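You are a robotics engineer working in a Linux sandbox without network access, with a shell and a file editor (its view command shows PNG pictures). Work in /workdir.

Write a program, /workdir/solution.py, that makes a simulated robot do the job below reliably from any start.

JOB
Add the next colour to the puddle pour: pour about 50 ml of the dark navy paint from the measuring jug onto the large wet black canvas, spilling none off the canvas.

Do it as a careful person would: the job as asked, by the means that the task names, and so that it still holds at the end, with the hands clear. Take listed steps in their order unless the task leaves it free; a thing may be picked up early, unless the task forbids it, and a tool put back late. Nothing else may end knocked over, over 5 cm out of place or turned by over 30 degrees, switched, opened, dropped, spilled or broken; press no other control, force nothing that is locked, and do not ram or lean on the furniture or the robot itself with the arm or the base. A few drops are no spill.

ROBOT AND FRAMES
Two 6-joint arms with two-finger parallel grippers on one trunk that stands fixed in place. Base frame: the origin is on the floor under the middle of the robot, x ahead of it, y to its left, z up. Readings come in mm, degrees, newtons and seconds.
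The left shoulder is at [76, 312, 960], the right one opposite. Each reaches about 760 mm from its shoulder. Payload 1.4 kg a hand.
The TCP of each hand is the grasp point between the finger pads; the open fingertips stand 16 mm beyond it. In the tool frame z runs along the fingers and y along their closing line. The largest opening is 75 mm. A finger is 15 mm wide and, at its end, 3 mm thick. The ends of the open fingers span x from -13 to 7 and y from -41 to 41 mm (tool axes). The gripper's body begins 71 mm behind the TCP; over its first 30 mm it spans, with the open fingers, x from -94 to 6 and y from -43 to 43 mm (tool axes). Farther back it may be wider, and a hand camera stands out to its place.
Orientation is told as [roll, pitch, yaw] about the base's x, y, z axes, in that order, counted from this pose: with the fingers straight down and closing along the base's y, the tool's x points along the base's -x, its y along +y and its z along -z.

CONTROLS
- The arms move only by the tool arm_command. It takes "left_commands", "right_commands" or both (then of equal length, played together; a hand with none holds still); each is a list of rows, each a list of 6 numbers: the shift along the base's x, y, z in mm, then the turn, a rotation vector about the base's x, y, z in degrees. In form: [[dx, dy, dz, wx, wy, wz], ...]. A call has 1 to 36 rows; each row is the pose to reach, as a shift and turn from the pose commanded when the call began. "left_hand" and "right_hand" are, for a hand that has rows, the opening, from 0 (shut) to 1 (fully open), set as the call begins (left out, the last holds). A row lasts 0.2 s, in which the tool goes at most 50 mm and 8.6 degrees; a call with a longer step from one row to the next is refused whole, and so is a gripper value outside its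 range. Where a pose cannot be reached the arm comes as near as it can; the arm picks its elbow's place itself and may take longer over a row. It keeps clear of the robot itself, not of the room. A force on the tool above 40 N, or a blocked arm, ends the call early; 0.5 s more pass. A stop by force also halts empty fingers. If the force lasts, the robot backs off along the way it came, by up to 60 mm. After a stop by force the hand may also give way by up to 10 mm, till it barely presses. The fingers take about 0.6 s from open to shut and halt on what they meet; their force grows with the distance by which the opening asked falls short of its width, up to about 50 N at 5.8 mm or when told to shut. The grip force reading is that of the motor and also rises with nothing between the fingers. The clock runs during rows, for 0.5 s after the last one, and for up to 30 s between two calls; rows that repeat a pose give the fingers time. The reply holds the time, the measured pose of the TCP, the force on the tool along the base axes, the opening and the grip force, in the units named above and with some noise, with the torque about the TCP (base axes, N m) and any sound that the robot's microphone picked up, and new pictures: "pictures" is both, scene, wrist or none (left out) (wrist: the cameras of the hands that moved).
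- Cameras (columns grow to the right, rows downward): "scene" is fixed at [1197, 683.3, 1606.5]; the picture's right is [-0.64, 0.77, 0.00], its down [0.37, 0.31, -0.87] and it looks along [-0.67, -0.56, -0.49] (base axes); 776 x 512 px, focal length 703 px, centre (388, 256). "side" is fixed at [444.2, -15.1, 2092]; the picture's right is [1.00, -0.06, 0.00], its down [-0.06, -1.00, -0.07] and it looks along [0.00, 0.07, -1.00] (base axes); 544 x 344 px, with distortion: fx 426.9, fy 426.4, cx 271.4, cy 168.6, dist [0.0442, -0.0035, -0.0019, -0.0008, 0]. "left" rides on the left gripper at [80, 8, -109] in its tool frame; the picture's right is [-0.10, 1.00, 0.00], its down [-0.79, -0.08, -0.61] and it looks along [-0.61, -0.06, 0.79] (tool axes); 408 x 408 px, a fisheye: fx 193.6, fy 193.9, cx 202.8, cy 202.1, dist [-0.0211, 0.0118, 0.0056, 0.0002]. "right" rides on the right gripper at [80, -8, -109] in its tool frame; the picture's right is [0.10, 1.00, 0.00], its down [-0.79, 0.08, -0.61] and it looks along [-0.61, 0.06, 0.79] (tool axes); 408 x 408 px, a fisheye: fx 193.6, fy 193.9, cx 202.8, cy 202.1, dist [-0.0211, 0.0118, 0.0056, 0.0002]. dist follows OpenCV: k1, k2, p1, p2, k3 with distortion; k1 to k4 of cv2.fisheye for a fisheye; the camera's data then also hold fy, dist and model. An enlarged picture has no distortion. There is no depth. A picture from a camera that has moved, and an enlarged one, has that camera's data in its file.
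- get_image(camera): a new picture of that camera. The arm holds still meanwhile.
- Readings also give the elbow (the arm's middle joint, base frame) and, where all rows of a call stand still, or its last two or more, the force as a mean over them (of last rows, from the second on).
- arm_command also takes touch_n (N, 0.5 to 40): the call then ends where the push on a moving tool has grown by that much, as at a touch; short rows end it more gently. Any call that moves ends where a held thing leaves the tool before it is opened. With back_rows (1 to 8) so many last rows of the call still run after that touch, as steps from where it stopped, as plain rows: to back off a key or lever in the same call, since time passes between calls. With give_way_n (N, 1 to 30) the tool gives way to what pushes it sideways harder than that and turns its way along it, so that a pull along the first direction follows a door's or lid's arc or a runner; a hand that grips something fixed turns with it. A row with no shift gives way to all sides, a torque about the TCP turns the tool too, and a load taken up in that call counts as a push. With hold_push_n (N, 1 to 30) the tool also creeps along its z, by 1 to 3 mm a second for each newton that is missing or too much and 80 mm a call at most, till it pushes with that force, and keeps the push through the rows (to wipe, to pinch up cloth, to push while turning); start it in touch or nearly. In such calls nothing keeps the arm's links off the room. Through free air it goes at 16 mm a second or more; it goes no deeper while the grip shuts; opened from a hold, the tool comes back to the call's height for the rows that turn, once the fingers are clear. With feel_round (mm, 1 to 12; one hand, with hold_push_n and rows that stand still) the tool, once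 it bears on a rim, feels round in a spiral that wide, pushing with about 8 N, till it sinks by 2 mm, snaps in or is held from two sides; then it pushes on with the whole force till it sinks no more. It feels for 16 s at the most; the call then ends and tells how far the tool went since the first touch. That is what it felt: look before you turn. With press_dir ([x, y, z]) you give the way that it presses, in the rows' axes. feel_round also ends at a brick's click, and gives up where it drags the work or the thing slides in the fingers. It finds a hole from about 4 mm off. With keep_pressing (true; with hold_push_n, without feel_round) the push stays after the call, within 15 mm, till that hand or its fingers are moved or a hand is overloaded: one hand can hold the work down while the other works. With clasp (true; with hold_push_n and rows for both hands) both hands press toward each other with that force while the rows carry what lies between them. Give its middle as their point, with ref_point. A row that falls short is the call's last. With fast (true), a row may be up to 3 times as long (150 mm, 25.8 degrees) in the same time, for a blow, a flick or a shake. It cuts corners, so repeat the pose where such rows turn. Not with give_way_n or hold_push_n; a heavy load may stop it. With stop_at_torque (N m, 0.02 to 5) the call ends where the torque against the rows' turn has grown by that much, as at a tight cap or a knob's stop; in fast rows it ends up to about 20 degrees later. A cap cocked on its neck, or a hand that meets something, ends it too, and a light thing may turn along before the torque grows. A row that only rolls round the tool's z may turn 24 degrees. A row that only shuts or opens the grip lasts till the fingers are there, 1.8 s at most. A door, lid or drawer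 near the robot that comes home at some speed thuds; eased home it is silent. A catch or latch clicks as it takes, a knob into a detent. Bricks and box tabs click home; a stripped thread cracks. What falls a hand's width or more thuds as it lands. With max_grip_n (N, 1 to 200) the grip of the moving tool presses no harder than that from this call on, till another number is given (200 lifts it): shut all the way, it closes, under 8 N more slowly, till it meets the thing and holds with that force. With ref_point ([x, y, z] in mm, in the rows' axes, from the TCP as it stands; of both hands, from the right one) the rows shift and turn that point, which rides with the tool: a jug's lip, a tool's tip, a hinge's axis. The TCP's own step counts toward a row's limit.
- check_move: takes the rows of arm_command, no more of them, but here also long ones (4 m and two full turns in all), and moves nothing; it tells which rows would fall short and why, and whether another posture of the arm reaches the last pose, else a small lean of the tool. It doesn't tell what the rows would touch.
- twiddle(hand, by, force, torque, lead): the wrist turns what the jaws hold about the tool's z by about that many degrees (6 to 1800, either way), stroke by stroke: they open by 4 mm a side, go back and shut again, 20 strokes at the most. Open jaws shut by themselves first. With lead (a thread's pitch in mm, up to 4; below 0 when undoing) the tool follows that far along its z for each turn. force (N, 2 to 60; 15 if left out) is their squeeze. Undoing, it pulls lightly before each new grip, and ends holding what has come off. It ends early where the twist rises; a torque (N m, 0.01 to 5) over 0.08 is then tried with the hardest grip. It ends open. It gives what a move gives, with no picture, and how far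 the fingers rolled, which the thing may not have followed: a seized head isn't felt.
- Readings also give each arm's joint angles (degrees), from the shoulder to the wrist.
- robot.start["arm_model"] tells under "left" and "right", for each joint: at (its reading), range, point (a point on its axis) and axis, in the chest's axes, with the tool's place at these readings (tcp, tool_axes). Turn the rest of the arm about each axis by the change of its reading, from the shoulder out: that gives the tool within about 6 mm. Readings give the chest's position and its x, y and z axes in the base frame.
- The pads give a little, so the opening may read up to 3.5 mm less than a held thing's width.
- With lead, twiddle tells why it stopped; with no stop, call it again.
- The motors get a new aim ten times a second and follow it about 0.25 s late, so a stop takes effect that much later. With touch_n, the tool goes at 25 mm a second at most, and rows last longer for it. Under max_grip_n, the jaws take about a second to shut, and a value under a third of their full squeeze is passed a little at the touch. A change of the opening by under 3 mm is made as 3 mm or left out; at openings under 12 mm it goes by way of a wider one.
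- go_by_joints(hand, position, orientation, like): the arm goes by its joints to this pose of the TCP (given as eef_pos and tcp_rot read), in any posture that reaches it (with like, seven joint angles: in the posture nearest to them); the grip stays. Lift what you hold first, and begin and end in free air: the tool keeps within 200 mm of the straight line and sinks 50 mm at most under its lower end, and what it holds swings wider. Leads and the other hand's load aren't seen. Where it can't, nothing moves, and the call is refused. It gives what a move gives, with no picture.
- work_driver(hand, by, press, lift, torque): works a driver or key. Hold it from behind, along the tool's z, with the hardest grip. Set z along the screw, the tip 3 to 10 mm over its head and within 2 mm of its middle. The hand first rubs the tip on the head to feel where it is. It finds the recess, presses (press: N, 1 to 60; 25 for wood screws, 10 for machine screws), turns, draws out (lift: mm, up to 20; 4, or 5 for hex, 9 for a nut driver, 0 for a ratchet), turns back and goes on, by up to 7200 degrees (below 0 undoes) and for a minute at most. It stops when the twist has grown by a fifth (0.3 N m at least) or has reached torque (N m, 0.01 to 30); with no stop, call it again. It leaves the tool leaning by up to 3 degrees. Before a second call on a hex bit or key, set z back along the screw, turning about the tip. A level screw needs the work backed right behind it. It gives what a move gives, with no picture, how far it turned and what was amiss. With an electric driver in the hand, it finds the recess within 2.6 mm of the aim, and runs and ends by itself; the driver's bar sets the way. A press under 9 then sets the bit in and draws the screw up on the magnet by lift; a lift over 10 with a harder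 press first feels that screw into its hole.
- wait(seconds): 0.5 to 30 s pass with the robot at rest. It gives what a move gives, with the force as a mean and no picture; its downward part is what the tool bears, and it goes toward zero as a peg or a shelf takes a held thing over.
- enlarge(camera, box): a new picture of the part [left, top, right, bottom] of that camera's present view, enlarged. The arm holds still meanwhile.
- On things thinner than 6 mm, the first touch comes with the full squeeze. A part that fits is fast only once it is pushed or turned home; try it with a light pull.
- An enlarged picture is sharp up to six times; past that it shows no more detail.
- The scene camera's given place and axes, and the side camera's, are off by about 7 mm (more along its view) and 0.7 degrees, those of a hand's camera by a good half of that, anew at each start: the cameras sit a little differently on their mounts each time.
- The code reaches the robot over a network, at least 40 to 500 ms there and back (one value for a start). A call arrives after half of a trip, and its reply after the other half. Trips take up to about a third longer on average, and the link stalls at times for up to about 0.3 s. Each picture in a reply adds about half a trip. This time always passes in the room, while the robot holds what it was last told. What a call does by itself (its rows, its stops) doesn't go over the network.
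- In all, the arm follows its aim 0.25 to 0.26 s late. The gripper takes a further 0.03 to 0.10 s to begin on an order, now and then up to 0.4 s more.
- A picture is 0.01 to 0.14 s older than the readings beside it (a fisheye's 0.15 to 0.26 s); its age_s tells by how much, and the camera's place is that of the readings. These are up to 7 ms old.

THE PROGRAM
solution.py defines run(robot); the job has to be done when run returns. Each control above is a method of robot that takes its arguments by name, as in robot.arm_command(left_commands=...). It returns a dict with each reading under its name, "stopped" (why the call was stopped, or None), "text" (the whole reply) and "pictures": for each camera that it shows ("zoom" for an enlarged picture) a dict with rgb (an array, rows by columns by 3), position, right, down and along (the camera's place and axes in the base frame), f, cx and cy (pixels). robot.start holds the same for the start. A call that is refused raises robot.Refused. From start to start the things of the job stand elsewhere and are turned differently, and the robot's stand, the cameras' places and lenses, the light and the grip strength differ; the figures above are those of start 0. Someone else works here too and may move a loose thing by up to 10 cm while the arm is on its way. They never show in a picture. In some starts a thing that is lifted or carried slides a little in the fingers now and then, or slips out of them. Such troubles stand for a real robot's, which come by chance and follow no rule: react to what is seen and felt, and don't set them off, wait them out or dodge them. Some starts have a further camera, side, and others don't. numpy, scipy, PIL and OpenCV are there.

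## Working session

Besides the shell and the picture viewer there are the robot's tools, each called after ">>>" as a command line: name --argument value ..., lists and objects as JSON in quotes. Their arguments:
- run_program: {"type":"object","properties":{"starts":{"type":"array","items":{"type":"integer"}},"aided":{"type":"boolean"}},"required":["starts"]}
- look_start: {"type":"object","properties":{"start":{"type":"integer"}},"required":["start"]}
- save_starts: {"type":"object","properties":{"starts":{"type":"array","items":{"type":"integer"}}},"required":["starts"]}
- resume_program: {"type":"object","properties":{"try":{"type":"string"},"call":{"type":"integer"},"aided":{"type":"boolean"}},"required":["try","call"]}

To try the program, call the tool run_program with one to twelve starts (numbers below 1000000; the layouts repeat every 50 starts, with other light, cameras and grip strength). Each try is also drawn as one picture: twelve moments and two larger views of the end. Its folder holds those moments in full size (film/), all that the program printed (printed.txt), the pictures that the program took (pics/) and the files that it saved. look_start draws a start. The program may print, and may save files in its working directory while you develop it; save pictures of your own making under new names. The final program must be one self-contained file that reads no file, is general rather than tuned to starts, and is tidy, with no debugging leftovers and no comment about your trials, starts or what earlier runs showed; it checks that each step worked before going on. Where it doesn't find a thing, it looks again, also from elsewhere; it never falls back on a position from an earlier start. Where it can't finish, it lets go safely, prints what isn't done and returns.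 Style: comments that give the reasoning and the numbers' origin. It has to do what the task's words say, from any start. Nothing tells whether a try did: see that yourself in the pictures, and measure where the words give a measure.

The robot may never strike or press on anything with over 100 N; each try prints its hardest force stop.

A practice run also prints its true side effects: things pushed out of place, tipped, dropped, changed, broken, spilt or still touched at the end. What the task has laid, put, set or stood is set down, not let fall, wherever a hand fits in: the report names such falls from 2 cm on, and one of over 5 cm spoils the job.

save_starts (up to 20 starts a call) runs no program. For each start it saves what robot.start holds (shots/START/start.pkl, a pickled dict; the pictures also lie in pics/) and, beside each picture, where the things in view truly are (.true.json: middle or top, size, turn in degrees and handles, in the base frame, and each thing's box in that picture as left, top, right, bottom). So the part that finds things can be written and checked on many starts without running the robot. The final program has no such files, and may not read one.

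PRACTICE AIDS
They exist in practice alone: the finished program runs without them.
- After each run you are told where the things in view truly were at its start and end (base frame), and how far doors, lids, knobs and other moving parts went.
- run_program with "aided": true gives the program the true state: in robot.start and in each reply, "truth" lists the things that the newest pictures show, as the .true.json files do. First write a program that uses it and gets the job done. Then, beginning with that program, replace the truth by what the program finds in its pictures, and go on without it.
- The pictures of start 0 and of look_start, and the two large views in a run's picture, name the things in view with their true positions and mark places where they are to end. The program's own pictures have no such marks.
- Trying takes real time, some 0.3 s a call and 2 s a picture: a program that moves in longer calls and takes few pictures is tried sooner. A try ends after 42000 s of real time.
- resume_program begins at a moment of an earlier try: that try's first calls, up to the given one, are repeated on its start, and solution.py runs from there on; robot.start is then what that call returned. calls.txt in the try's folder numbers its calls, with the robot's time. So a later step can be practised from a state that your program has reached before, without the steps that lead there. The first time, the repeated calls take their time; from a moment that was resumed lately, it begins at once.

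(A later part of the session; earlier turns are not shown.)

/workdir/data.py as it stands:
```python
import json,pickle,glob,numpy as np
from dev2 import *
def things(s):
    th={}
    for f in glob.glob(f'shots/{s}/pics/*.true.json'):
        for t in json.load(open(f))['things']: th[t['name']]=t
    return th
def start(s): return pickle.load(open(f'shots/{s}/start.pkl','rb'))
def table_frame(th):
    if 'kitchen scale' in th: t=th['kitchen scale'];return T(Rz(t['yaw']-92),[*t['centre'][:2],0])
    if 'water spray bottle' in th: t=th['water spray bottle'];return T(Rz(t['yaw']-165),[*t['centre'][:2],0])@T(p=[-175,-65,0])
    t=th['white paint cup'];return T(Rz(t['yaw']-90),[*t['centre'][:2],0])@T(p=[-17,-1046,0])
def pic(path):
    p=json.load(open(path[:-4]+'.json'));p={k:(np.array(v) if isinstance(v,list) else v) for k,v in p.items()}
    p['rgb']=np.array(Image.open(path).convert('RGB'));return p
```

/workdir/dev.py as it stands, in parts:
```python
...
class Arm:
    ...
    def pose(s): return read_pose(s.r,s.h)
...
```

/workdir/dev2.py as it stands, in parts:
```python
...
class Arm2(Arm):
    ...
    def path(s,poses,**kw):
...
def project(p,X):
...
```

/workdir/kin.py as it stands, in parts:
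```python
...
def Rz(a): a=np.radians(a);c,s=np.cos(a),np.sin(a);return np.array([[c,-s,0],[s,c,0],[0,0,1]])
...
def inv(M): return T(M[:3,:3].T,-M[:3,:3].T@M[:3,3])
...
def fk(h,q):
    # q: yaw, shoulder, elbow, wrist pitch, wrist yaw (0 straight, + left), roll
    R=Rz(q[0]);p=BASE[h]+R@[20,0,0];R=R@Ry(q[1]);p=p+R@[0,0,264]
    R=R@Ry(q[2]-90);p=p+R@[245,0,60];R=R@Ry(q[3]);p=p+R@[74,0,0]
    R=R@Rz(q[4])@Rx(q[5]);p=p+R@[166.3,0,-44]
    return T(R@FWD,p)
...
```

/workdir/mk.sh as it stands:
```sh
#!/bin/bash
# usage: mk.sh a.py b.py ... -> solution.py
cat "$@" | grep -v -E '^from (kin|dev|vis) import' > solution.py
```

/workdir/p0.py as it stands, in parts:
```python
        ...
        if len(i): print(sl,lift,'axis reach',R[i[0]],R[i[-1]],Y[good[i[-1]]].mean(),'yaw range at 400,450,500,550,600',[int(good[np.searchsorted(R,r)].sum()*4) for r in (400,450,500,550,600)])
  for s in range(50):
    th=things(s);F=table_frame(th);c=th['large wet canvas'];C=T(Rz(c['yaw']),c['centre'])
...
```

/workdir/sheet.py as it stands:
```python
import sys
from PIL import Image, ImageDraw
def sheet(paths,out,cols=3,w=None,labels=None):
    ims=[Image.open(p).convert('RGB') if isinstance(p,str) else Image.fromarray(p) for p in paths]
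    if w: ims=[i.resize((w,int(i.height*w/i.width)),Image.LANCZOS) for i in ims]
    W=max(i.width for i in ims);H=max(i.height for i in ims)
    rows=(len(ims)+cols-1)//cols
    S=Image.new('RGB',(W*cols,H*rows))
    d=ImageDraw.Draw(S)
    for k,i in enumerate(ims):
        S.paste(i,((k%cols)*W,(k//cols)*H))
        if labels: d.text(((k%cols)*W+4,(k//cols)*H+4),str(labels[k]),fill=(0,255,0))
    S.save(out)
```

View /workdir/v/a.png

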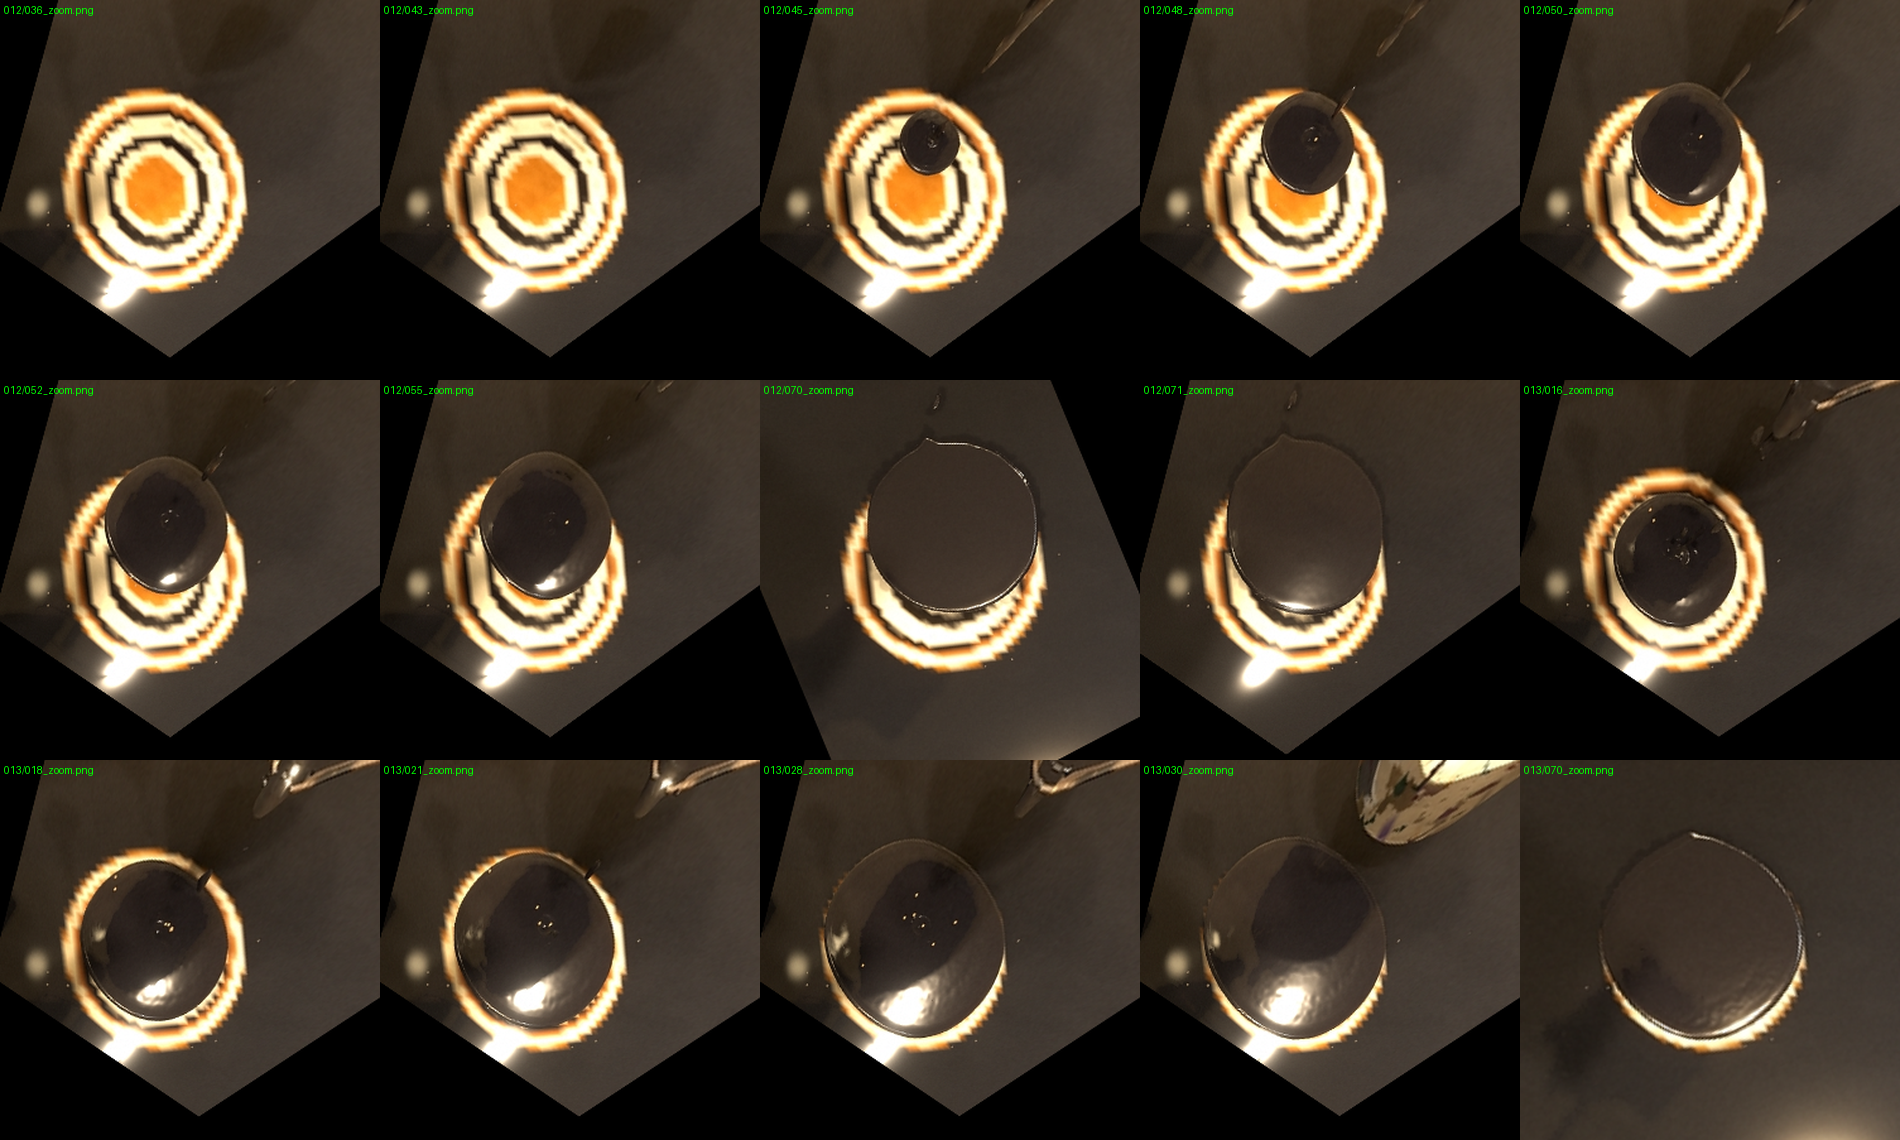

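```bash
cd /workdir && sed -i 's/  for s in range(50):/  for s in set(range(50))-{7,21}:/' p0.py && python p0.py | tail -n 48 | awk '{printf "%s | ", $0; if (NR%2==0) print ""}'; cat > t2.py <<'E'
from data import *
from sheet import sheet
import cv2
def topview(p,c,half,step=1.,yaw=0):
    g=np.arange(-half,half+step/2,step);X=np.stack([*np.meshgrid(g,g,indexing='xy'),np.zeros((len(g),len(g)))],-1)@Rz(yaw).T+c
    uv=project(p,X).astype('float32');return cv2.remap(p['rgb'],uv[...,0],uv[...,1],cv2.INTER_LINEAR)
ims=[];prof=[];off=[]
for s in range(50):
    c=things(s)['large wet canvas'];pud=np.array([*c['centre'][:2],c['centre'][2]+25])+Rz(c['yaw'])@[60,52,0]
    for cam in('scene','side'):
        a=topview(start(s)['pictures'][cam],pud,140,1,c['yaw']);g=a[...,0].astype('f4')
        yy,xx=np.mgrid[-95:96,-95:96];r=np.hypot(xx,yy);t=((r<80)&(r>60)).astype('f4')-(r>=80)*(r<95)
        m=cv2.matchTemplate(g,t.astype('f4'),cv2.TM_CCOEFF_NORMED);_,v,_,l=cv2.minMaxLoc(m)
        if v>.3:
            off.append((l[0]-45,l[1]-45,cam=='side'))
            if cam=='scene': ims.append(a[l[1]:l[1]+191,l[0]:l[0]+191])
off=np.array(off)
for k in(0,1):o=off[off[:,2]==k,:2];print(len(o),o.mean(0),o.std(0),np.hypot(*o.T).max())
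M=np.median(ims,0);sheet([M.astype('uint8')],'v/a.png',1,600)
for k in range(0,92,2): print(k,M[(r>=k-1)&(r<k+1)].mean(0).round(),end='; ')
E
python t2.py
```

```text
0 spot [ 410. -115.] 542 ring 603 812 edge [ 340. -150.] | 1 spot [ 460. -175.] 620 ring 665 739 edge [ 390. -200.] | 
2 spot [ 460. -185.] 628 ring 577 647 edge [ 390. -200.] | 3 spot [460. -70.] 544 ring 772 981 edge [ 390. -150.] | 
4 spot [410. -60.] 502 ring 652 855 edge [ 340. -150.] | 5 spot [460. -15.] 509 ring 712 951 edge [ 390. -150.] | 
6 spot [510. -95.] 598 ring 734 908 edge [ 440. -200.] | 8 spot [ 510. -155.] 639 ring 756 946 edge [ 440. -150.] | 
9 spot [ 510. -165.] 647 ring 650 751 edge [ 440. -200.] | 10 spot [ 460. -140.] 594 ring 588 847 edge [ 390. -150.] | 
11 spot [460. -65.] 541 ring 618 759 edge [ 390. -200.] | 12 spot [ 460. -175.] 620 ring 653 775 edge [ 390. -150.] | 
13 spot [510. -95.] 598 ring 583 727 edge [ 440. -150.] | 14 spot [510.  10.] 535 ring 560 790 edge [ 440. -100.] | 
15 spot [ 460. -150.] 602 ring 605 764 edge [ 390. -100.] | 16 spot [ 360. -115.] 512 ring 520 658 edge [ 290. -200.] | 
17 spot [ 410. -110.] 539 ring 680 903 edge [ 340. -150.] | 18 spot [ 360. -380.] 743 ring 769 716 edge [ 290. -500.] | 
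19 spot [410. -85.] 520 ring 706 896 edge [ 340. -150.] | 20 spot [510. -45.] 567 ring 708 914 edge [ 440. -150.] | 
22 spot [ 460. -190.] 632 ring 700 891 edge [ 390. -150.] | 23 spot [510. -70.] 582 ring 665 812 edge [ 440. -200.] | 
24 spot [ 560. -120.] 652 ring 683 849 edge [ 490. -100.] | 25 spot [460.  25.] 485 ring 642 939 edge [ 390. -100.] | 
26 spot [ 460. -125.] 583 ring 730 924 edge [ 390. -200.] | 27 spot [ 560. -135.] 662 ring 644 767 edge [ 490. -200.] | 
28 spot [510. -40.] 564 ring 666 836 edge [ 440. -100.] | 29 spot [ 460. -180.] 624 ring 757 925 edge [ 390. -200.] | 
30 spot [415. -55.] 502 ring 508 757 edge [340. -50.] | 31 spot [410. -35.] 484 ring 724 904 edge [ 340. -150.] | 
32 spot [ 485. -230.] 679 ring 1075 706 edge [ 170. -453.] | 33 spot [510. -20.] 552 ring 572 792 edge [ 440. -150.] | 
34 spot [510. -35.] 561 ring 642 810 edge [ 440. -150.] | 35 spot [ 410. -120.] 546 ring 622 765 edge [ 340. -150.] | 
36 spot [360. -75.] 480 ring 512 664 edge [ 290. -200.] | 37 spot [410. -10.] 467 ring 753 996 edge [ 340. -150.] | 
38 spot [ 510. -240.] 702 ring 558 754 edge [ 440. -200.] | 39 spot [ 460. -170.] 617 ring 732 907 edge [ 390. -100.] | 
40 spot [410. -45.] 491 ring 595 757 edge [ 340. -150.] | 41 spot [ 510. -110.] 608 ring 578 726 edge [ 440. -100.] | 
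42 spot [410. -25.] 477 ring 762 983 edge [ 340. -150.] | 43 spot [510. -10.] 546 ring 708 976 edge [ 440. -100.] | 
44 spot [ 460. -165.] 613 ring 744 925 edge [ 390. -150.] | 45 spot [ 560. -155.] 676 ring 665 892 edge [ 490. -150.] | 
46 spot [ 360. -110.] 508 ring 602 843 edge [ 290. -200.] | 47 spot [510. -60.] 576 ring 649 808 edge [ 440. -150.] | 
48 spot [ 510. -170.] 650 ring 701 873 edge [ 440. -200.] | 49 spot [510. -90.] 595 ring 710 929 edge [ 440. -200.] | 
50 [5.82 4.2 ] [12.24 10.91] 41.72529209005013
49 [6.45 3.63] [6.56 6.15] 23.345235059857504
0 [232. 140.  42.]; 2 [232. 141.  42.]; 4 [232. 140.  41.]; 6 [232. 140.  40.]; 8 [232. 138.  39.]; 10 [232. 138.  39.]; 12 [232. 139.  40.]; 14 [232. 139.  40.]; 16 [233. 139.  41.]; 18 [232. 139.  42.]; 20 [229. 139.  44.]; 22 [226. 142.  51.]; 24 [227. 154.  71.]; 26 [237. 184. 114.]; 28 [249. 218. 164.]; 30 [253. 238. 195.]; 32 [251. 241. 206.]; 34 [236. 225. 194.]; 36 [195. 181. 152.]; 38 [134. 117.  92.]; 40 [87. 70. 47.]; 42 [87. 71. 48.]; 44 [138. 123.  96.]; 46 [200. 185. 155.]; 48 [235. 224. 192.]; 50 [247. 239. 208.]; 52 [249. 242. 210.]; 54 [248. 240. 208.]; 56 [246. 237. 203.]; 58 [231. 218. 184.]; 60 [189. 168. 135.]; 62 [141. 109.  74.]; 64 [131.  87.  47.]; 66 [163. 110.  61.]; 68 [208. 156. 101.]; 70 [238. 199. 146.]; 72 [250. 227. 179.]; 74 [251. 232. 187.]; 76 [237. 214. 168.]; 78 [193. 164. 122.]; 80 [128. 101.  68.]; 82 [78. 57. 37.]; 84 [56. 42. 30.]; 86 [50. 40. 32.]; 88 [49. 40. 35.]; 90 [48. 41. 36.]; 
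```

View /workdir/v/a.png

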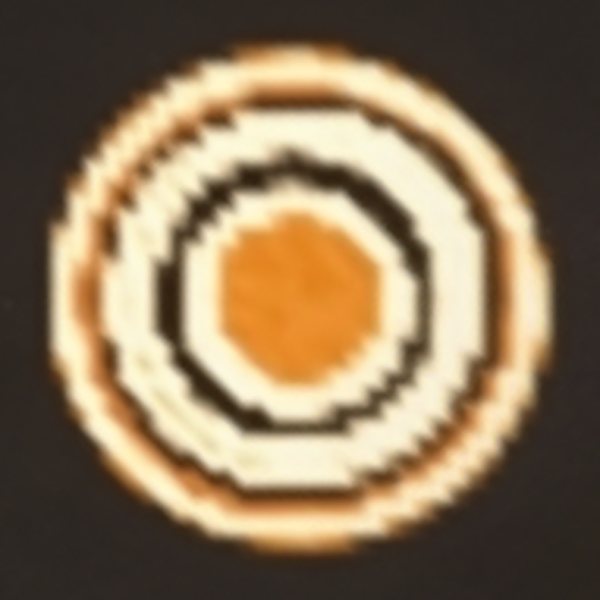

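```bash
cd /workdir && mkdir -p src
cat > src/geom.py <<'E'
import itertools

import cv2
import numpy as np
from scipy.optimize import least_squares
from scipy.spatial.transform import Rotation

# ---------------------------------------------------------------- the things
# All lengths are mm and all angles degrees. Poses are 4 x 4 matrices.
TABLE_Z = 900.0
CANVAS_Z = 950.0                      # a 20 mm frame on 30 mm feet
CANVAS_HALF = np.array([305.0, 233.0])
RINGS_ON_CANVAS = np.array([66.0, 56.0])   # the earlier colours, from its middle
RINGS_R = 80.0
# The jug's frame: origin in the middle of its foot, x towards the spout.
JUG_H, FOOT_R, RIM_R = 124.0, 50.0, 66.0
LIP = np.array([76.0, 0.0, JUG_H])
JUG_WEIGHT = 4.8                      # N, about a third full
JUG_MASS_CENTRE = np.array([0.0, 0.0, 40.0])

# ------------------------------------------------------------------ the arms
# Link lengths and joint ranges as given by robot.start["arm_model"]. Joints:
# base yaw, shoulder, elbow, wrist pitch, wrist yaw, roll.
HANDS = ("left", "right")
BASE = {"left": np.array([60.0, 300.0, 960.0]), "right": np.array([60.0, -300.0, 960.0])}
UPPER, FORE = 264.0, np.hypot(245.0, 60.0)
ELBOW_STRAIGHT = np.arctan2(60.0, 245.0)
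LOW = np.array([-140.0, -88.0, 2.0, -88.0, -88.0, -118.0])
HIGH = np.array([140.0, 118.0, 175.0, 88.0, 88.0, 118.0])
STIFFNESS = np.array([80.0, 80.0, 80.0, 10.0, 10.0, 10.0])   # N m / rad, from sag under load
DOWN = np.diag([-1.0, 1.0, -1.0, 1.0])     # the tool with its fingers straight down
CAMERA_IN_TOOL = np.array([80.0, 0.0, -109.0])


class GiveUp(Exception):
    """A step that cannot be finished; the text says which."""


# ------------------------------------------------------------------ geometry
def turn(axis, degrees):
    """Rotation(s) about the x, y or z axis."""
    a = np.radians(np.asarray(degrees, float))
    i, j = {"x": (1, 2), "y": (2, 0), "z": (0, 1)}[axis]
    m = np.broadcast_to(np.eye(4), a.shape + (4, 4)).copy()
    m[..., i, i] = m[..., j, j] = np.cos(a)
    m[..., j, i], m[..., i, j] = np.sin(a), -np.sin(a)
    return m


def shift(x=0.0, y=0.0, z=0.0):
    """Translation(s)."""
    p = np.stack(np.broadcast_arrays(x, y, z), -1)
    m = np.broadcast_to(np.eye(4), p.shape[:-1] + (4, 4)).copy()
    m[..., :3, 3] = p
    return m


def spin(vector, about=(0.0, 0.0, 0.0)):
    """Rotation by a rotation vector (degrees) about a point."""
    m = np.eye(4)
    m[:3, :3] = Rotation.from_rotvec(vector, degrees=True).as_matrix()
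    m[:3, 3] = about - m[:3, :3] @ about
    return m


def rotation_between(a, b):
    return Rotation.from_matrix(b[:3, :3] @ a[:3, :3].T).as_rotvec(degrees=True)


def apply(pose, points):
    return points @ pose[:3, :3].T + pose[:3, 3]


def unit(v):
    return v / np.maximum(np.linalg.norm(v, axis=-1, keepdims=True), 1e-9)


def direction(degrees):
    a = np.radians(degrees)
    return np.stack([np.cos(a), np.sin(a), 0 * a], -1)


def bearing(v):
    return np.degrees(np.arctan2(v[..., 1], v[..., 0]))


def wrap(degrees):
    return (degrees + 180.0) % 360.0 - 180.0


def eased(n):
    """n fractions up to 1 that begin and end at rest (minimum jerk)."""
    s = np.arange(1, n + 1) / n
    return s ** 3 * (10 - 15 * s + 6 * s * s)


def blend(a, b, s):
    """The pose a fraction s of the way from a to b."""
    return shift(*(b[:3, 3] - a[:3, 3]) * s) @ spin(rotation_between(a, b) * s, a[:3, 3]) @ a


def forward(hand, q):
    """The tool's pose at these joint angles."""
    return (shift(*BASE[hand]) @ turn("z", q[0]) @ shift(20) @ turn("y", q[1]) @ shift(z=UPPER)
            @ turn("y", q[2] - 90) @ shift(245, 0, 60) @ turn("y", q[3]) @ shift(74)
            @ turn("z", q[4]) @ turn("x", q[5]) @ shift(166.3, 0, -44) @ turn("y", 90))


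def inverse(hand, poses):
    """Joint angles for the pose(s), and the mm by which the arm could still stretch."""
    x, y, z, p = (poses[..., :3, k] for k in range(4))
    wrist = p - 166.3 * z - 44 * x - BASE[hand]
    yaw = np.arctan2(wrist[..., 1], wrist[..., 0])
    out, across = direction(np.degrees(yaw)), direction(np.degrees(yaw) + 90)
    pitch = np.arctan2(-z[..., 2], (z * out).sum(-1))
    above = out * np.sin(pitch)[..., None] + np.cos(pitch)[..., None] * [0, 0, 1]
    far = (wrist * out).sum(-1) - 20 - 74 * np.cos(pitch)
    high = wrist[..., 2] + 74 * np.sin(pitch)
    span = np.hypot(far, high)
    bend = np.arccos(np.clip((span ** 2 - UPPER ** 2 - FORE ** 2) / (2 * UPPER * FORE), -1, 1))
    shoulder = np.arctan2(far, high) - np.arctan2(FORE * np.sin(bend), UPPER + FORE * np.cos(bend))
    elbow = bend + ELBOW_STRAIGHT
    q = np.stack([yaw, shoulder, elbow, pitch - shoulder - elbow + np.pi / 2,
                  np.arcsin(np.clip((z * across).sum(-1), -1, 1)),
                  np.arctan2((y * above).sum(-1), -(x * above).sum(-1))], -1)
    return wrap(np.degrees(q)), UPPER + FORE - span


def slack(hand, poses):
    """How far the pose(s) lie inside the arm's range: degrees of a joint or mm of stretch."""
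    q, stretch = inverse(hand, poses)
    return np.minimum(np.minimum(q - LOW, HIGH - q).min(-1), stretch - 5)


E
cat > t3.py <<'E'
import kin
exec(open('src/geom.py').read())
rng=np.random.default_rng(0)
for i in range(5):
    q=rng.uniform([-60,-20,30,-60,-60,-90],[60,60,130,60,60,90])
    print(np.abs(forward('left',q)-kin.fk('left',q)).max(),np.abs(inverse('left',forward('left',q))[0]-q).max())
E
python t3.py
```

```text
5.551115123125783e-17 2.3447910280083306e-13
1.3877787807814457e-17 1.4210854715202004e-14
5.551115123125783e-17 7.105427357601002e-14
5.551115123125783e-17 4.973799150320701e-14
5.551115123125783e-17 5.684341886080802e-14
```

```bash
cd /workdir && cat > src/plan.py <<'E'
# ------------------------------------------------------------------ planning
# The jug is too wide for the jaws and its handle too far from its weight, so it
# is pinched by the wall, one finger inside and one outside. The fingers slant
# along the rim: the flatter they lie, the farther the arm reaches, but the
# less wall they hold and the lower the hand's camera hangs. Hence these costs.
SLANT_COST = {45: 0, 52: 0, 58: 6, 63: 18, 68: 50}
PINCH_DEPTH = 18.0       # the whole 15 mm pad lies on the wall
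# Places on the rim, in degrees from the spout, where the fingers (20 mm ahead
# of the pinch, 45 mm behind it) miss both spout and handle.
PINCH_PLACES = np.r_[64:149:7, 228:313:7]
POUR_PLACE = 140         # from here the jug tips by a roll, and the fingers stay dry
MAX_TILT = 72.0
POUR_GAP = 32.0          # under the jug; joint friction lets it sink 10 to 15 mm
HOVER = 55.0             # fingertips 20 mm over the rim
RELAY_LIFT = 35.0
CARRY_LIFT = CANVAS_Z - TABLE_Z + POUR_GAP
PULL_IN = 0.4            # at full stretch a lift costs about this much reach per mm


def pinch(place, slant, side):
    """The tool's pose in the jug's frame; side 1 has the jug on the hand's left."""
    return (turn("z", place * side) @ shift(60.5, 0, JUG_H - PINCH_DEPTH) @ turn("z", 90 * side)
            @ turn("x", 4 * side) @ turn("y", -slant) @ DOWN)


def standing(points, yaw):
    return shift(points[..., 0], points[..., 1], points[..., 2]) @ turn("z", yaw)


def tipped(tilt):
    """The jug tipped along x, its lip over the origin and its foot POUR_GAP above it."""
    pose = turn("y", tilt) @ shift(*-LIP)
    foot = apply(pose, np.array([FOOT_R, 0, 0]))[2]
    return shift(z=POUR_GAP + np.hypot(foot, 15)) @ pose


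def inward(hand, points):
    return unit((BASE[hand] - points) * [1, 1, 0])


def lift_slack(hand, poses, height):
    """The slack of taking hold at the pose(s) and of lifting from there."""
    lifted = poses.copy()
    lifted[..., :3, 3] += PULL_IN * height * inward(hand, poses[..., :3, 3]) + [0, 0, height]
    return np.minimum(slack(hand, poses), slack(hand, lifted))


def shortage(value, least, enough):
    """A cost: nothing from `enough` up, rising below it, barred under `least`."""
    return np.where(value < least, np.inf, np.maximum(enough - value, 0))


def canvas_gap(canvas, points):
    """Level distance from the canvas's outline, negative over the canvas."""
    d = np.abs(apply(np.linalg.inv(canvas), points)[..., :2]) - CANVAS_HALF
    return np.linalg.norm(np.maximum(d, 0), axis=-1) + np.minimum(d.max(-1), 0)


def rings_of(canvas):
    return apply(canvas, np.r_[RINGS_ON_CANVAS, 0])


def other(hand):
    return HANDS[1 - HANDS.index(hand)]


def plan_pour(hand, grip, canvas):
    """(cost, pose under the lip): as near the rings' middle as this grip reaches,
    with the spout turned to the other hand, whose camera watches the puddle."""
    rings = rings_of(canvas)
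    short, yaws = np.arange(0.0, 120.0, 4.0)[:, None], np.arange(-180.0, 180.0, 4.0)
    spots = rings + short[..., None] * inward(hand, rings)
    poses = standing(spots, yaws)
    room = np.min([slack(hand, poses @ (tipped(t) @ grip)) for t in (0, 25, 45, 60, MAX_TILT)], 0)
    away = np.abs(wrap(yaws - bearing(BASE[other(hand)] - rings)))
    cost = (short * (0.5 + short / 60) + 0.4 * np.maximum(away - 30, 0) + shortage(room, 5, 12)
            + shortage(-canvas_gap(canvas, spots), 110, 150))
    best = np.unravel_index(np.argmin(cost), cost.shape)
    return cost[best], poses[best]


def plan_step(jug, canvas, edge, relay_cost):
    """What to do next with the jug: (hand, grip, None) to take it for the pour, or
    (hand, grip, pose) to stand it first where and how the pouring hand can take it.
    edge is (point on the table's near edge, direction into the table)."""
    here = jug[:3, 3] * [1, 1, 0] + [0, 0, TABLE_Z]
    jug = standing(here, bearing(jug[:3, 0]))
    steps = np.arange(-300.0, 301.0, 12.0)
    spots = here + np.stack(np.meshgrid(steps, steps, [0.0]), -1).reshape(-1, 3)
    along = np.cross(edge[1], [0, 0, 1])
    along *= np.sign(along @ (canvas[:3, 3] - here))
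    # Only the strip between the jug and the canvas is known to be free.
    spot_cost = (shortage((spots - edge[0]) @ edge[1], 58, 90) + shortage((spots - here) @ along, -15, 0)
                 + shortage(canvas_gap(canvas, spots), 76, 105)
                 + shortage(canvas_gap(canvas, (spots + here) / 2), 66, 66)
                 + 0.04 * np.linalg.norm(spots - here, axis=1))
    spots, spot_cost = spots[np.isfinite(spot_cost)], spot_cost[np.isfinite(spot_cost)]
    yaws = np.arange(-180.0, 180.0, 10.0)
    stands = standing(spots[:, None], yaws)
    stand_cost = np.full(stands.shape[:2], np.inf)

    options = []
    for hand, side, slant in itertools.product(HANDS, (1, -1), SLANT_COST):
        grip = pinch(POUR_PLACE, slant, side)
        cost = plan_pour(hand, grip, canvas)[0] + SLANT_COST[slant]
        if np.isfinite(cost):
            now = shortage(lift_slack(hand, jug @ grip, CARRY_LIFT), 2, 12)
            options.append((cost + now, hand, grip, None))
            later = shortage(lift_slack(hand, stands @ grip, CARRY_LIFT), 9, 25)
            stand_cost = np.minimum(stand_cost, cost + later + spot_cost[:, None])

    if np.isfinite(stand_cost).any():
        # A stand that is only turned part of the way is worth a second move.
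        best_yaw = yaws[np.argmin(stand_cost.min(0))]
        best_spot = spots[np.argmin(stand_cost.min(1))]
        partway = spot_cost + 0.2 * np.linalg.norm(spots - best_spot, axis=1)
        stand_cost = np.minimum(stand_cost, stand_cost.min() + 50 + partway[:, None]
                                + 0.8 * np.abs(wrap(yaws - best_yaw)))
        keep = np.argsort(stand_cost, 0)[:12], np.arange(len(yaws))
        stands, stand_cost = stands[keep].reshape(-1, 4, 4), stand_cost[keep].ravel()

        def effort(hand, poses):
            return (shortage(lift_slack(hand, poses, HOVER), 4, 18)
                    + 0.15 * np.abs(inverse(hand, poses)[0][..., 4]))

        for hand, side, slant in itertools.product(HANDS, (1, -1), SLANT_COST):
            grips = pinch(PINCH_PLACES, slant, side)
            for grip, take in zip(grips, effort(hand, jug @ grips)):
                if np.isfinite(take):
                    cost = relay_cost + SLANT_COST[slant] + take + effort(hand, stands @ grip) + stand_cost
                    options.append((cost.min(), hand, grip, stands[np.argmin(cost)]))

    options = [o for o in options if np.isfinite(o[0])]
    if not options:
        raise GiveUp("no hand can bring the jug over the canvas")
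    return min(options, key=lambda o: o[0])[1:]


E
cat > lib.py <<'E'
import sys
from data import things,start,table_frame,pic
from sheet import sheet
import os,glob,json,pickle,time
for _f in ('geom','plan','vis','pour'):
    if os.path.exists(f'src/{_f}.py'): exec(compile(open(f'src/{_f}.py').read(),f'src/{_f}.py','exec'))
np.set_printoptions(precision=1,suppress=True,linewidth=200)
def true_jug(t): return shift(*t['centre'][:2],t['foot_top_z'][0])@turn('z',t['yaw'])@shift(14.5)
def true_canvas(t): return shift(*t['centre'][:2],t['centre'][2]+25)@turn('z',t['yaw'])
ODD={7:(45,[0,0]),21:(45,[0,0])}
def true_edge(s):
    if s in(7,21):
        n=direction(45.);return n*500,n
    F=table_frame(things(s));return apply(F,np.array([-135,0,900.])),F[:3,0]
def grip_par(g):
    side=1 if np.cross(g[:3,3],g[:3,2])[2]>0 else -1
    return int(round(bearing(g[:3,3])*side%360)),int(round(np.degrees(np.arccos(-g[2,2])))),side
E
cat > t4.py <<'E'
from lib import *
rng=np.random.default_rng(0)
for s in range(50):
    th=things(s);J=true_jug(th['measuring jug']);C=true_canvas(th['large wet canvas']);E=true_edge(s)
    out=[];t=time.time()
    for k in range(4):
        try: h,g,to=plan_step(J,C,E,40+30*k)
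        except GiveUp as e: out.append('GIVEUP');break
        o='%s%s q5 %d sl %d'%(h[0],grip_par(g),inverse(h,J@g)[0][4],lift_slack(h,J@g,55))
        if to is None:
            c,P=plan_pour(h,g,C);out.append(o+' POUR short %d yaw %d'%(np.linalg.norm(P[:3,3]-rings_of(C)),bearing(P[:3,0])));break
        out.append(o+' turn %d q5 %d edge %d gap %d'%(wrap(bearing(to[:3,0])-bearing(J[:3,0])),inverse(h,to@g)[0][4],(to[:3,3]-E[0])@E[1],canvas_gap(C,to[:3,3])));J=to
    print(s,' | '.join(out),'%.1f'%(time.time()-t))
E
python t4.py
```

```text
0 r(263, 45, -1) q5 -17 sl 41 turn 28 q5 2 edge 121 gap 115 | l(140, 58, 1) q5 -44 sl 35 POUR short 0 yaw 96 0.6
1 r(120, 45, 1) q5 -29 sl 36 turn 89 q5 36 edge 94 gap 115 | l(140, 63, -1) q5 13 sl 32 POUR short 15 yaw -104 0.7
2 r(140, 63, 1) q5 -10 sl 50 POUR short 4 yaw 124 0.4
3 r(148, 52, -1) q5 47 sl 11 turn -80 q5 -26 edge 187 gap 113 | l(140, 68, -1) q5 47 sl 34 POUR short 111 yaw -88 0.4
4 r(113, 45, -1) q5 9 sl 21 turn -4 q5 -3 edge 201 gap 122 | l(140, 63, -1) q5 37 sl 35 POUR short 16 yaw -92 0.6
5 r(284, 45, 1) q5 -4 sl 44 turn 43 q5 26 edge 126 gap 188 | l(140, 68, 1) q5 -57 sl 30 POUR short 56 yaw 92 0.7
6 r(106, 45, -1) q5 2 sl 46 turn 4 q5 -1 edge 95 gap 166 | l(140, 68, -1) q5 33 sl 31 POUR short 75 yaw -96 0.5
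7 l(312, 45, -1) q5 -3 sl 22 turn 18 q5 12 edge 165 gap 208 | l(140, 63, 1) q5 -57 sl 29 POUR short 0 yaw 152 0.7
8 r(263, 45, 1) q5 -13 sl 45 turn 58 q5 31 edge 93 gap 121 | l(140, 68, 1) q5 -32 sl 29 POUR short 95 yaw 88 0.5
9 r(256, 45, 1) q5 -25 sl 38 turn 77 q5 31 edge 92 gap 98 | l(140, 63, 1) q5 -19 sl 24 POUR short 8 yaw 72 0.6
10 r(141, 45, -1) q5 25 sl 39 turn -69 q5 -36 edge 99 gap 112 | l(140, 58, -1) q5 20 sl 33 POUR short 0 yaw -108 0.6
11 r(141, 45, -1) q5 4 sl 47 turn -22 q5 -26 edge 97 gap 154 | l(140, 58, -1) q5 38 sl 35 POUR short 0 yaw -104 0.7
12 r(148, 45, -1) q5 16 sl 39 turn -65 q5 -37 edge 101 gap 105 | l(140, 63, -1) q5 24 sl 33 POUR short 16 yaw -104 0.5
13 l(140, 58, -1) q5 8 sl 11 POUR short 0 yaw -128 0.4
14 r(277, 45, -1) q5 -29 sl 28 turn 55 q5 7 edge 99 gap 182 | l(140, 58, 1) q5 -33 sl 35 POUR short 0 yaw 116 0.7
15 r(148, 58, -1) q5 35 sl 26 turn -80 q5 -50 edge 99 gap 103 | l(140, 58, -1) q5 20 sl 33 POUR short 0 yaw -104 0.6
16 r(106, 45, -1) q5 12 sl 44 turn 5 q5 -1 edge 143 gap 109 | l(140, 52, -1) q5 37 sl 35 POUR short 0 yaw -144 0.9
17 r(134, 52, 1) q5 -39 sl 18 turn 54 q5 2 edge 113 gap 113 | l(140, 68, -1) q5 -44 sl 30 POUR short 20 yaw -88 0.6
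18 r(140, 68, -1) q5 -30 sl 50 POUR short 60 yaw -72 0.3
19 r(298, 45, 1) q5 0 sl 47 turn 47 q5 35 edge 91 gap 206 | l(140, 68, 1) q5 -56 sl 31 POUR short 47 yaw 88 0.6
20 r(106, 45, -1) q5 3 sl 18 turn 3 q5 -2 edge 115 gap 191 | l(140, 68, -1) q5 30 sl 31 POUR short 52 yaw -92 0.6
21 l(312, 52, -1) q5 -5 sl 29 turn 26 q5 20 edge 215 gap 211 | l(140, 58, 1) q5 -49 sl 34 POUR short 0 yaw 160 0.7
22 r(134, 45, -1) q5 0 sl 48 turn -25 q5 -22 edge 104 gap 112 | l(140, 68, -1) q5 38 sl 32 POUR short 40 yaw -92 0.5
23 r(148, 52, -1) q5 16 sl 28 turn -27 q5 -27 edge 99 gap 116 | l(140, 63, -1) q5 46 sl 34 POUR short 15 yaw -100 0.7
24 r(134, 52, -1) q5 33 sl 19 turn -60 q5 -28 edge 95 gap 107 | l(140, 68, -1) q5 26 sl 29 POUR short 15 yaw -100 0.6
25 r(120, 52, -1) q5 3 sl 18 turn 5 q5 -2 edge 177 gap 193 | l(140, 63, -1) q5 43 sl 32 POUR short 3 yaw -84 0.8
26 r(270, 45, -1) q5 -12 sl 39 turn 30 q5 0 edge 114 gap 121 | l(140, 68, 1) q5 -54 sl 31 POUR short 72 yaw 88 0.6
27 r(78, 45, -1) q5 -23 sl 26 turn 50 q5 12 edge 78 gap 101 | l(140, 63, -1) q5 15 sl 15 POUR short 0 yaw -112 0.6
28 r(106, 45, 1) q5 -38 sl 22 turn 62 q5 4 edge 92 gap 156 | l(140, 63, -1) q5 -18 sl 30 POUR short 15 yaw -96 0.6
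29 r(284, 45, -1) q5 -4 sl 45 turn 16 q5 2 edge 96 gap 113 | l(140, 68, 1) q5 -38 sl 32 POUR short 95 yaw 80 0.5
30 r(141, 52, 1) q5 -41 sl 23 turn 77 q5 20 edge 117 gap 105 | l(140, 52, -1) q5 -25 sl 38 POUR short 0 yaw -132 0.8
31 r(134, 45, -1) q5 2 sl 47 turn -17 q5 -17 edge 172 gap 196 | l(140, 68, -1) q5 46 sl 31 POUR short 63 yaw -88 0.6
32 r(228, 45, 1) q5 2 sl 38 turn 54 q5 38 edge 122 gap 139 | r(140, 68, 1) q5 -59 sl 26 POUR short 44 yaw 68 0.6
33 r(228, 45, -1) q5 -2 sl 22 turn 67 q5 35 edge 100 gap 123 | l(140, 58, 1) q5 -45 sl 33 POUR short 0 yaw 116 0.8
34 r(92, 45, -1) q5 -1 sl 45 turn 14 q5 0 edge 93 gap 208 | l(140, 63, -1) q5 18 sl 31 POUR short 3 yaw -104 0.8
35 r(284, 45, 1) q5 -4 sl 34 turn 52 q5 28 edge 122 gap 112 | l(140, 58, 1) q5 -44 sl 33 POUR short 4 yaw 76 0.8
36 r(140, 63, 1) q5 -40 sl 47 POUR short 16 yaw 132 0.5
37 r(134, 45, -1) q5 4 sl 47 turn -28 q5 -22 edge 107 gap 305 | l(140, 68, -1) q5 43 sl 33 POUR short 95 yaw -84 0.6
38 r(71, 52, 1) q5 0 sl 57 turn 9 q5 3 edge 70 gap 80 | l(140, 68, -1) q5 15 sl 18 POUR short 0 yaw -136 0.5
39 r(120, 45, 1) q5 -2 sl 48 turn 30 q5 22 edge 94 gap 107 | l(140, 68, -1) q5 -9 sl 45 POUR short 71 yaw -92 0.5
40 r(263, 45, -1) q5 -9 sl 43 turn 23 q5 1 edge 140 gap 144 | l(140, 58, 1) q5 -47 sl 33 POUR short 0 yaw 96 0.7
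41 r(113, 52, 1) q5 -20 sl 40 turn 67 q5 37 edge 97 gap 104 | l(140, 58, -1) q5 14 sl 30 POUR short 0 yaw -132 0.6
42 r(263, 45, -1) q5 -11 sl 43 turn 23 q5 3 edge 179 gap 169 | l(140, 68, 1) q5 -57 sl 30 POUR short 103 yaw 92 0.6
43 r(127, 45, 1) q5 -1 sl 44 turn 23 q5 12 edge 93 gap 176 | l(140, 68, -1) q5 -31 sl 32 POUR short 39 yaw -84 0.7
44 r(148, 45, -1) q5 29 sl 36 turn -68 q5 -31 edge 116 gap 125 | l(140, 68, -1) q5 37 sl 29 POUR short 84 yaw -92 0.5
45 r(134, 52, -1) q5 47 sl 16 turn -84 q5 -33 edge 91 gap 99 | l(140, 68, -1) q5 17 sl 14 POUR short 4 yaw -92 0.5
46 r(134, 45, 1) q5 0 sl 44 turn 20 q5 0 edge 108 gap 105 | l(140, 58, -1) q5 -36 sl 33 POUR short 0 yaw -96 0.8
47 r(148, 52, 1) q5 -44 sl 28 turn 107 q5 38 edge 90 gap 129 | l(140, 63, -1) q5 -18 sl 34 POUR short 7 yaw -100 0.7
48 r(270, 52, 1) q5 -30 sl 43 turn 86 q5 40 edge 91 gap 110 | l(140, 68, 1) q5 -31 sl 28 POUR short 39 yaw 80 0.6
49 r(291, 45, -1) q5 -6 sl 23 turn 11 q5 0 edge 126 gap 142 | l(140, 68, 1) q5 -37 sl 32 POUR short 52 yaw 92 0.5
```

```bash
cd /workdir && cat > t5.py <<'E'
from lib import *
R=np.arange(500,800,2.);Y=np.arange(-180,180,2.)
P=standing(BASE['right']*[1,1,0]+[0,0,950]+R[:,None,None]*np.array([1,0,0]),Y)
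for place in(110,125,140,148):
  for sl in(52,58,63,68):
    g=pinch(place,sl,1);S={t:slack('right',P@(tipped(t)@g)) for t in(0,25,45,55,66,72)}
    def best(ts):
        ok=np.min([S[t] for t in ts],0)>5;i=np.where(ok.any(1))[0][-1];return '%d@%d'%(R[i],Y[ok[i]].mean())
    print(place,sl,[best([t]) for t in S],best([45,55,66]),'cam z',[int(apply(tipped(t)@g,CAMERA_IN_TOOL)[2]) for t in(0,55,72)],'tip z over lip',int(apply(tipped(66)@g,np.array([0,0,16.]))[2]-apply(tipped(66),LIP)[2]))
E
python t5.py
```

```text
110 52 ['556@112', '638@123', '700@128', '720@133', '734@138', '738@140'] 700@128 cam z [142, 51, 19] tip z over lip 87
110 58 ['584@115', '660@121', '710@128', '726@132', '732@136', '732@138'] 710@128 cam z [128, 43, 14] tip z over lip 89
110 63 ['606@116', '678@120', '716@128', '726@132', '728@134', '726@135'] 716@128 cam z [117, 37, 12] tip z over lip 90
110 68 ['628@117', '692@120', '720@128', '726@131', '722@133', '718@132'] 720@128 cam z [105, 32, 10] tip z over lip 91
125 52 ['576@95', '632@109', '692@118', '716@124', '736@130', '742@132'] 692@118 cam z [142, 76, 48] tip z over lip 98
125 58 ['602@99', '658@108', '708@116', '726@122', '740@126', '744@129'] 708@116 cam z [128, 67, 43] tip z over lip 100
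125 63 ['624@100', '678@107', '718@114', '730@120', '740@125', '742@126'] 718@114 cam z [117, 61, 40] tip z over lip 101
125 68 ['646@100', '694@105', '724@113', '734@118', '740@121', '740@122'] 724@113 cam z [105, 56, 38] tip z over lip 102
140 52 ['596@80', '622@97', '674@109', '700@116', '726@123', '738@127'] 674@109 cam z [142, 105, 81] tip z over lip 107
140 58 ['622@83', '652@96', '694@106', '716@112', '736@119', '744@123'] 694@106 cam z [128, 96, 76] tip z over lip 108
140 63 ['644@85', '674@94', '710@103', '726@110', '742@116', '748@119'] 710@103 cam z [117, 90, 73] tip z over lip 109
140 68 ['666@85', '694@92', '722@102', '734@108', '746@113', '750@115'] 722@102 cam z [105, 84, 70] tip z over lip 110
148 52 ['606@74', '616@91', '662@105', '688@112', '718@121', '730@125'] 662@105 cam z [142, 121, 101] tip z over lip 110
148 58 ['632@75', '646@90', '684@101', '706@108', '728@116', '740@120'] 684@101 cam z [128, 113, 96] tip z over lip 111
148 63 ['656@77', '670@87', '700@99', '718@106', '736@113', '744@116'] 700@99 cam z [117, 106, 92] tip z over lip 112
148 68 ['676@78', '690@86', '716@96', '730@103', '742@109', '750@113'] 716@96 cam z [105, 100, 89] tip z over lip 113
```

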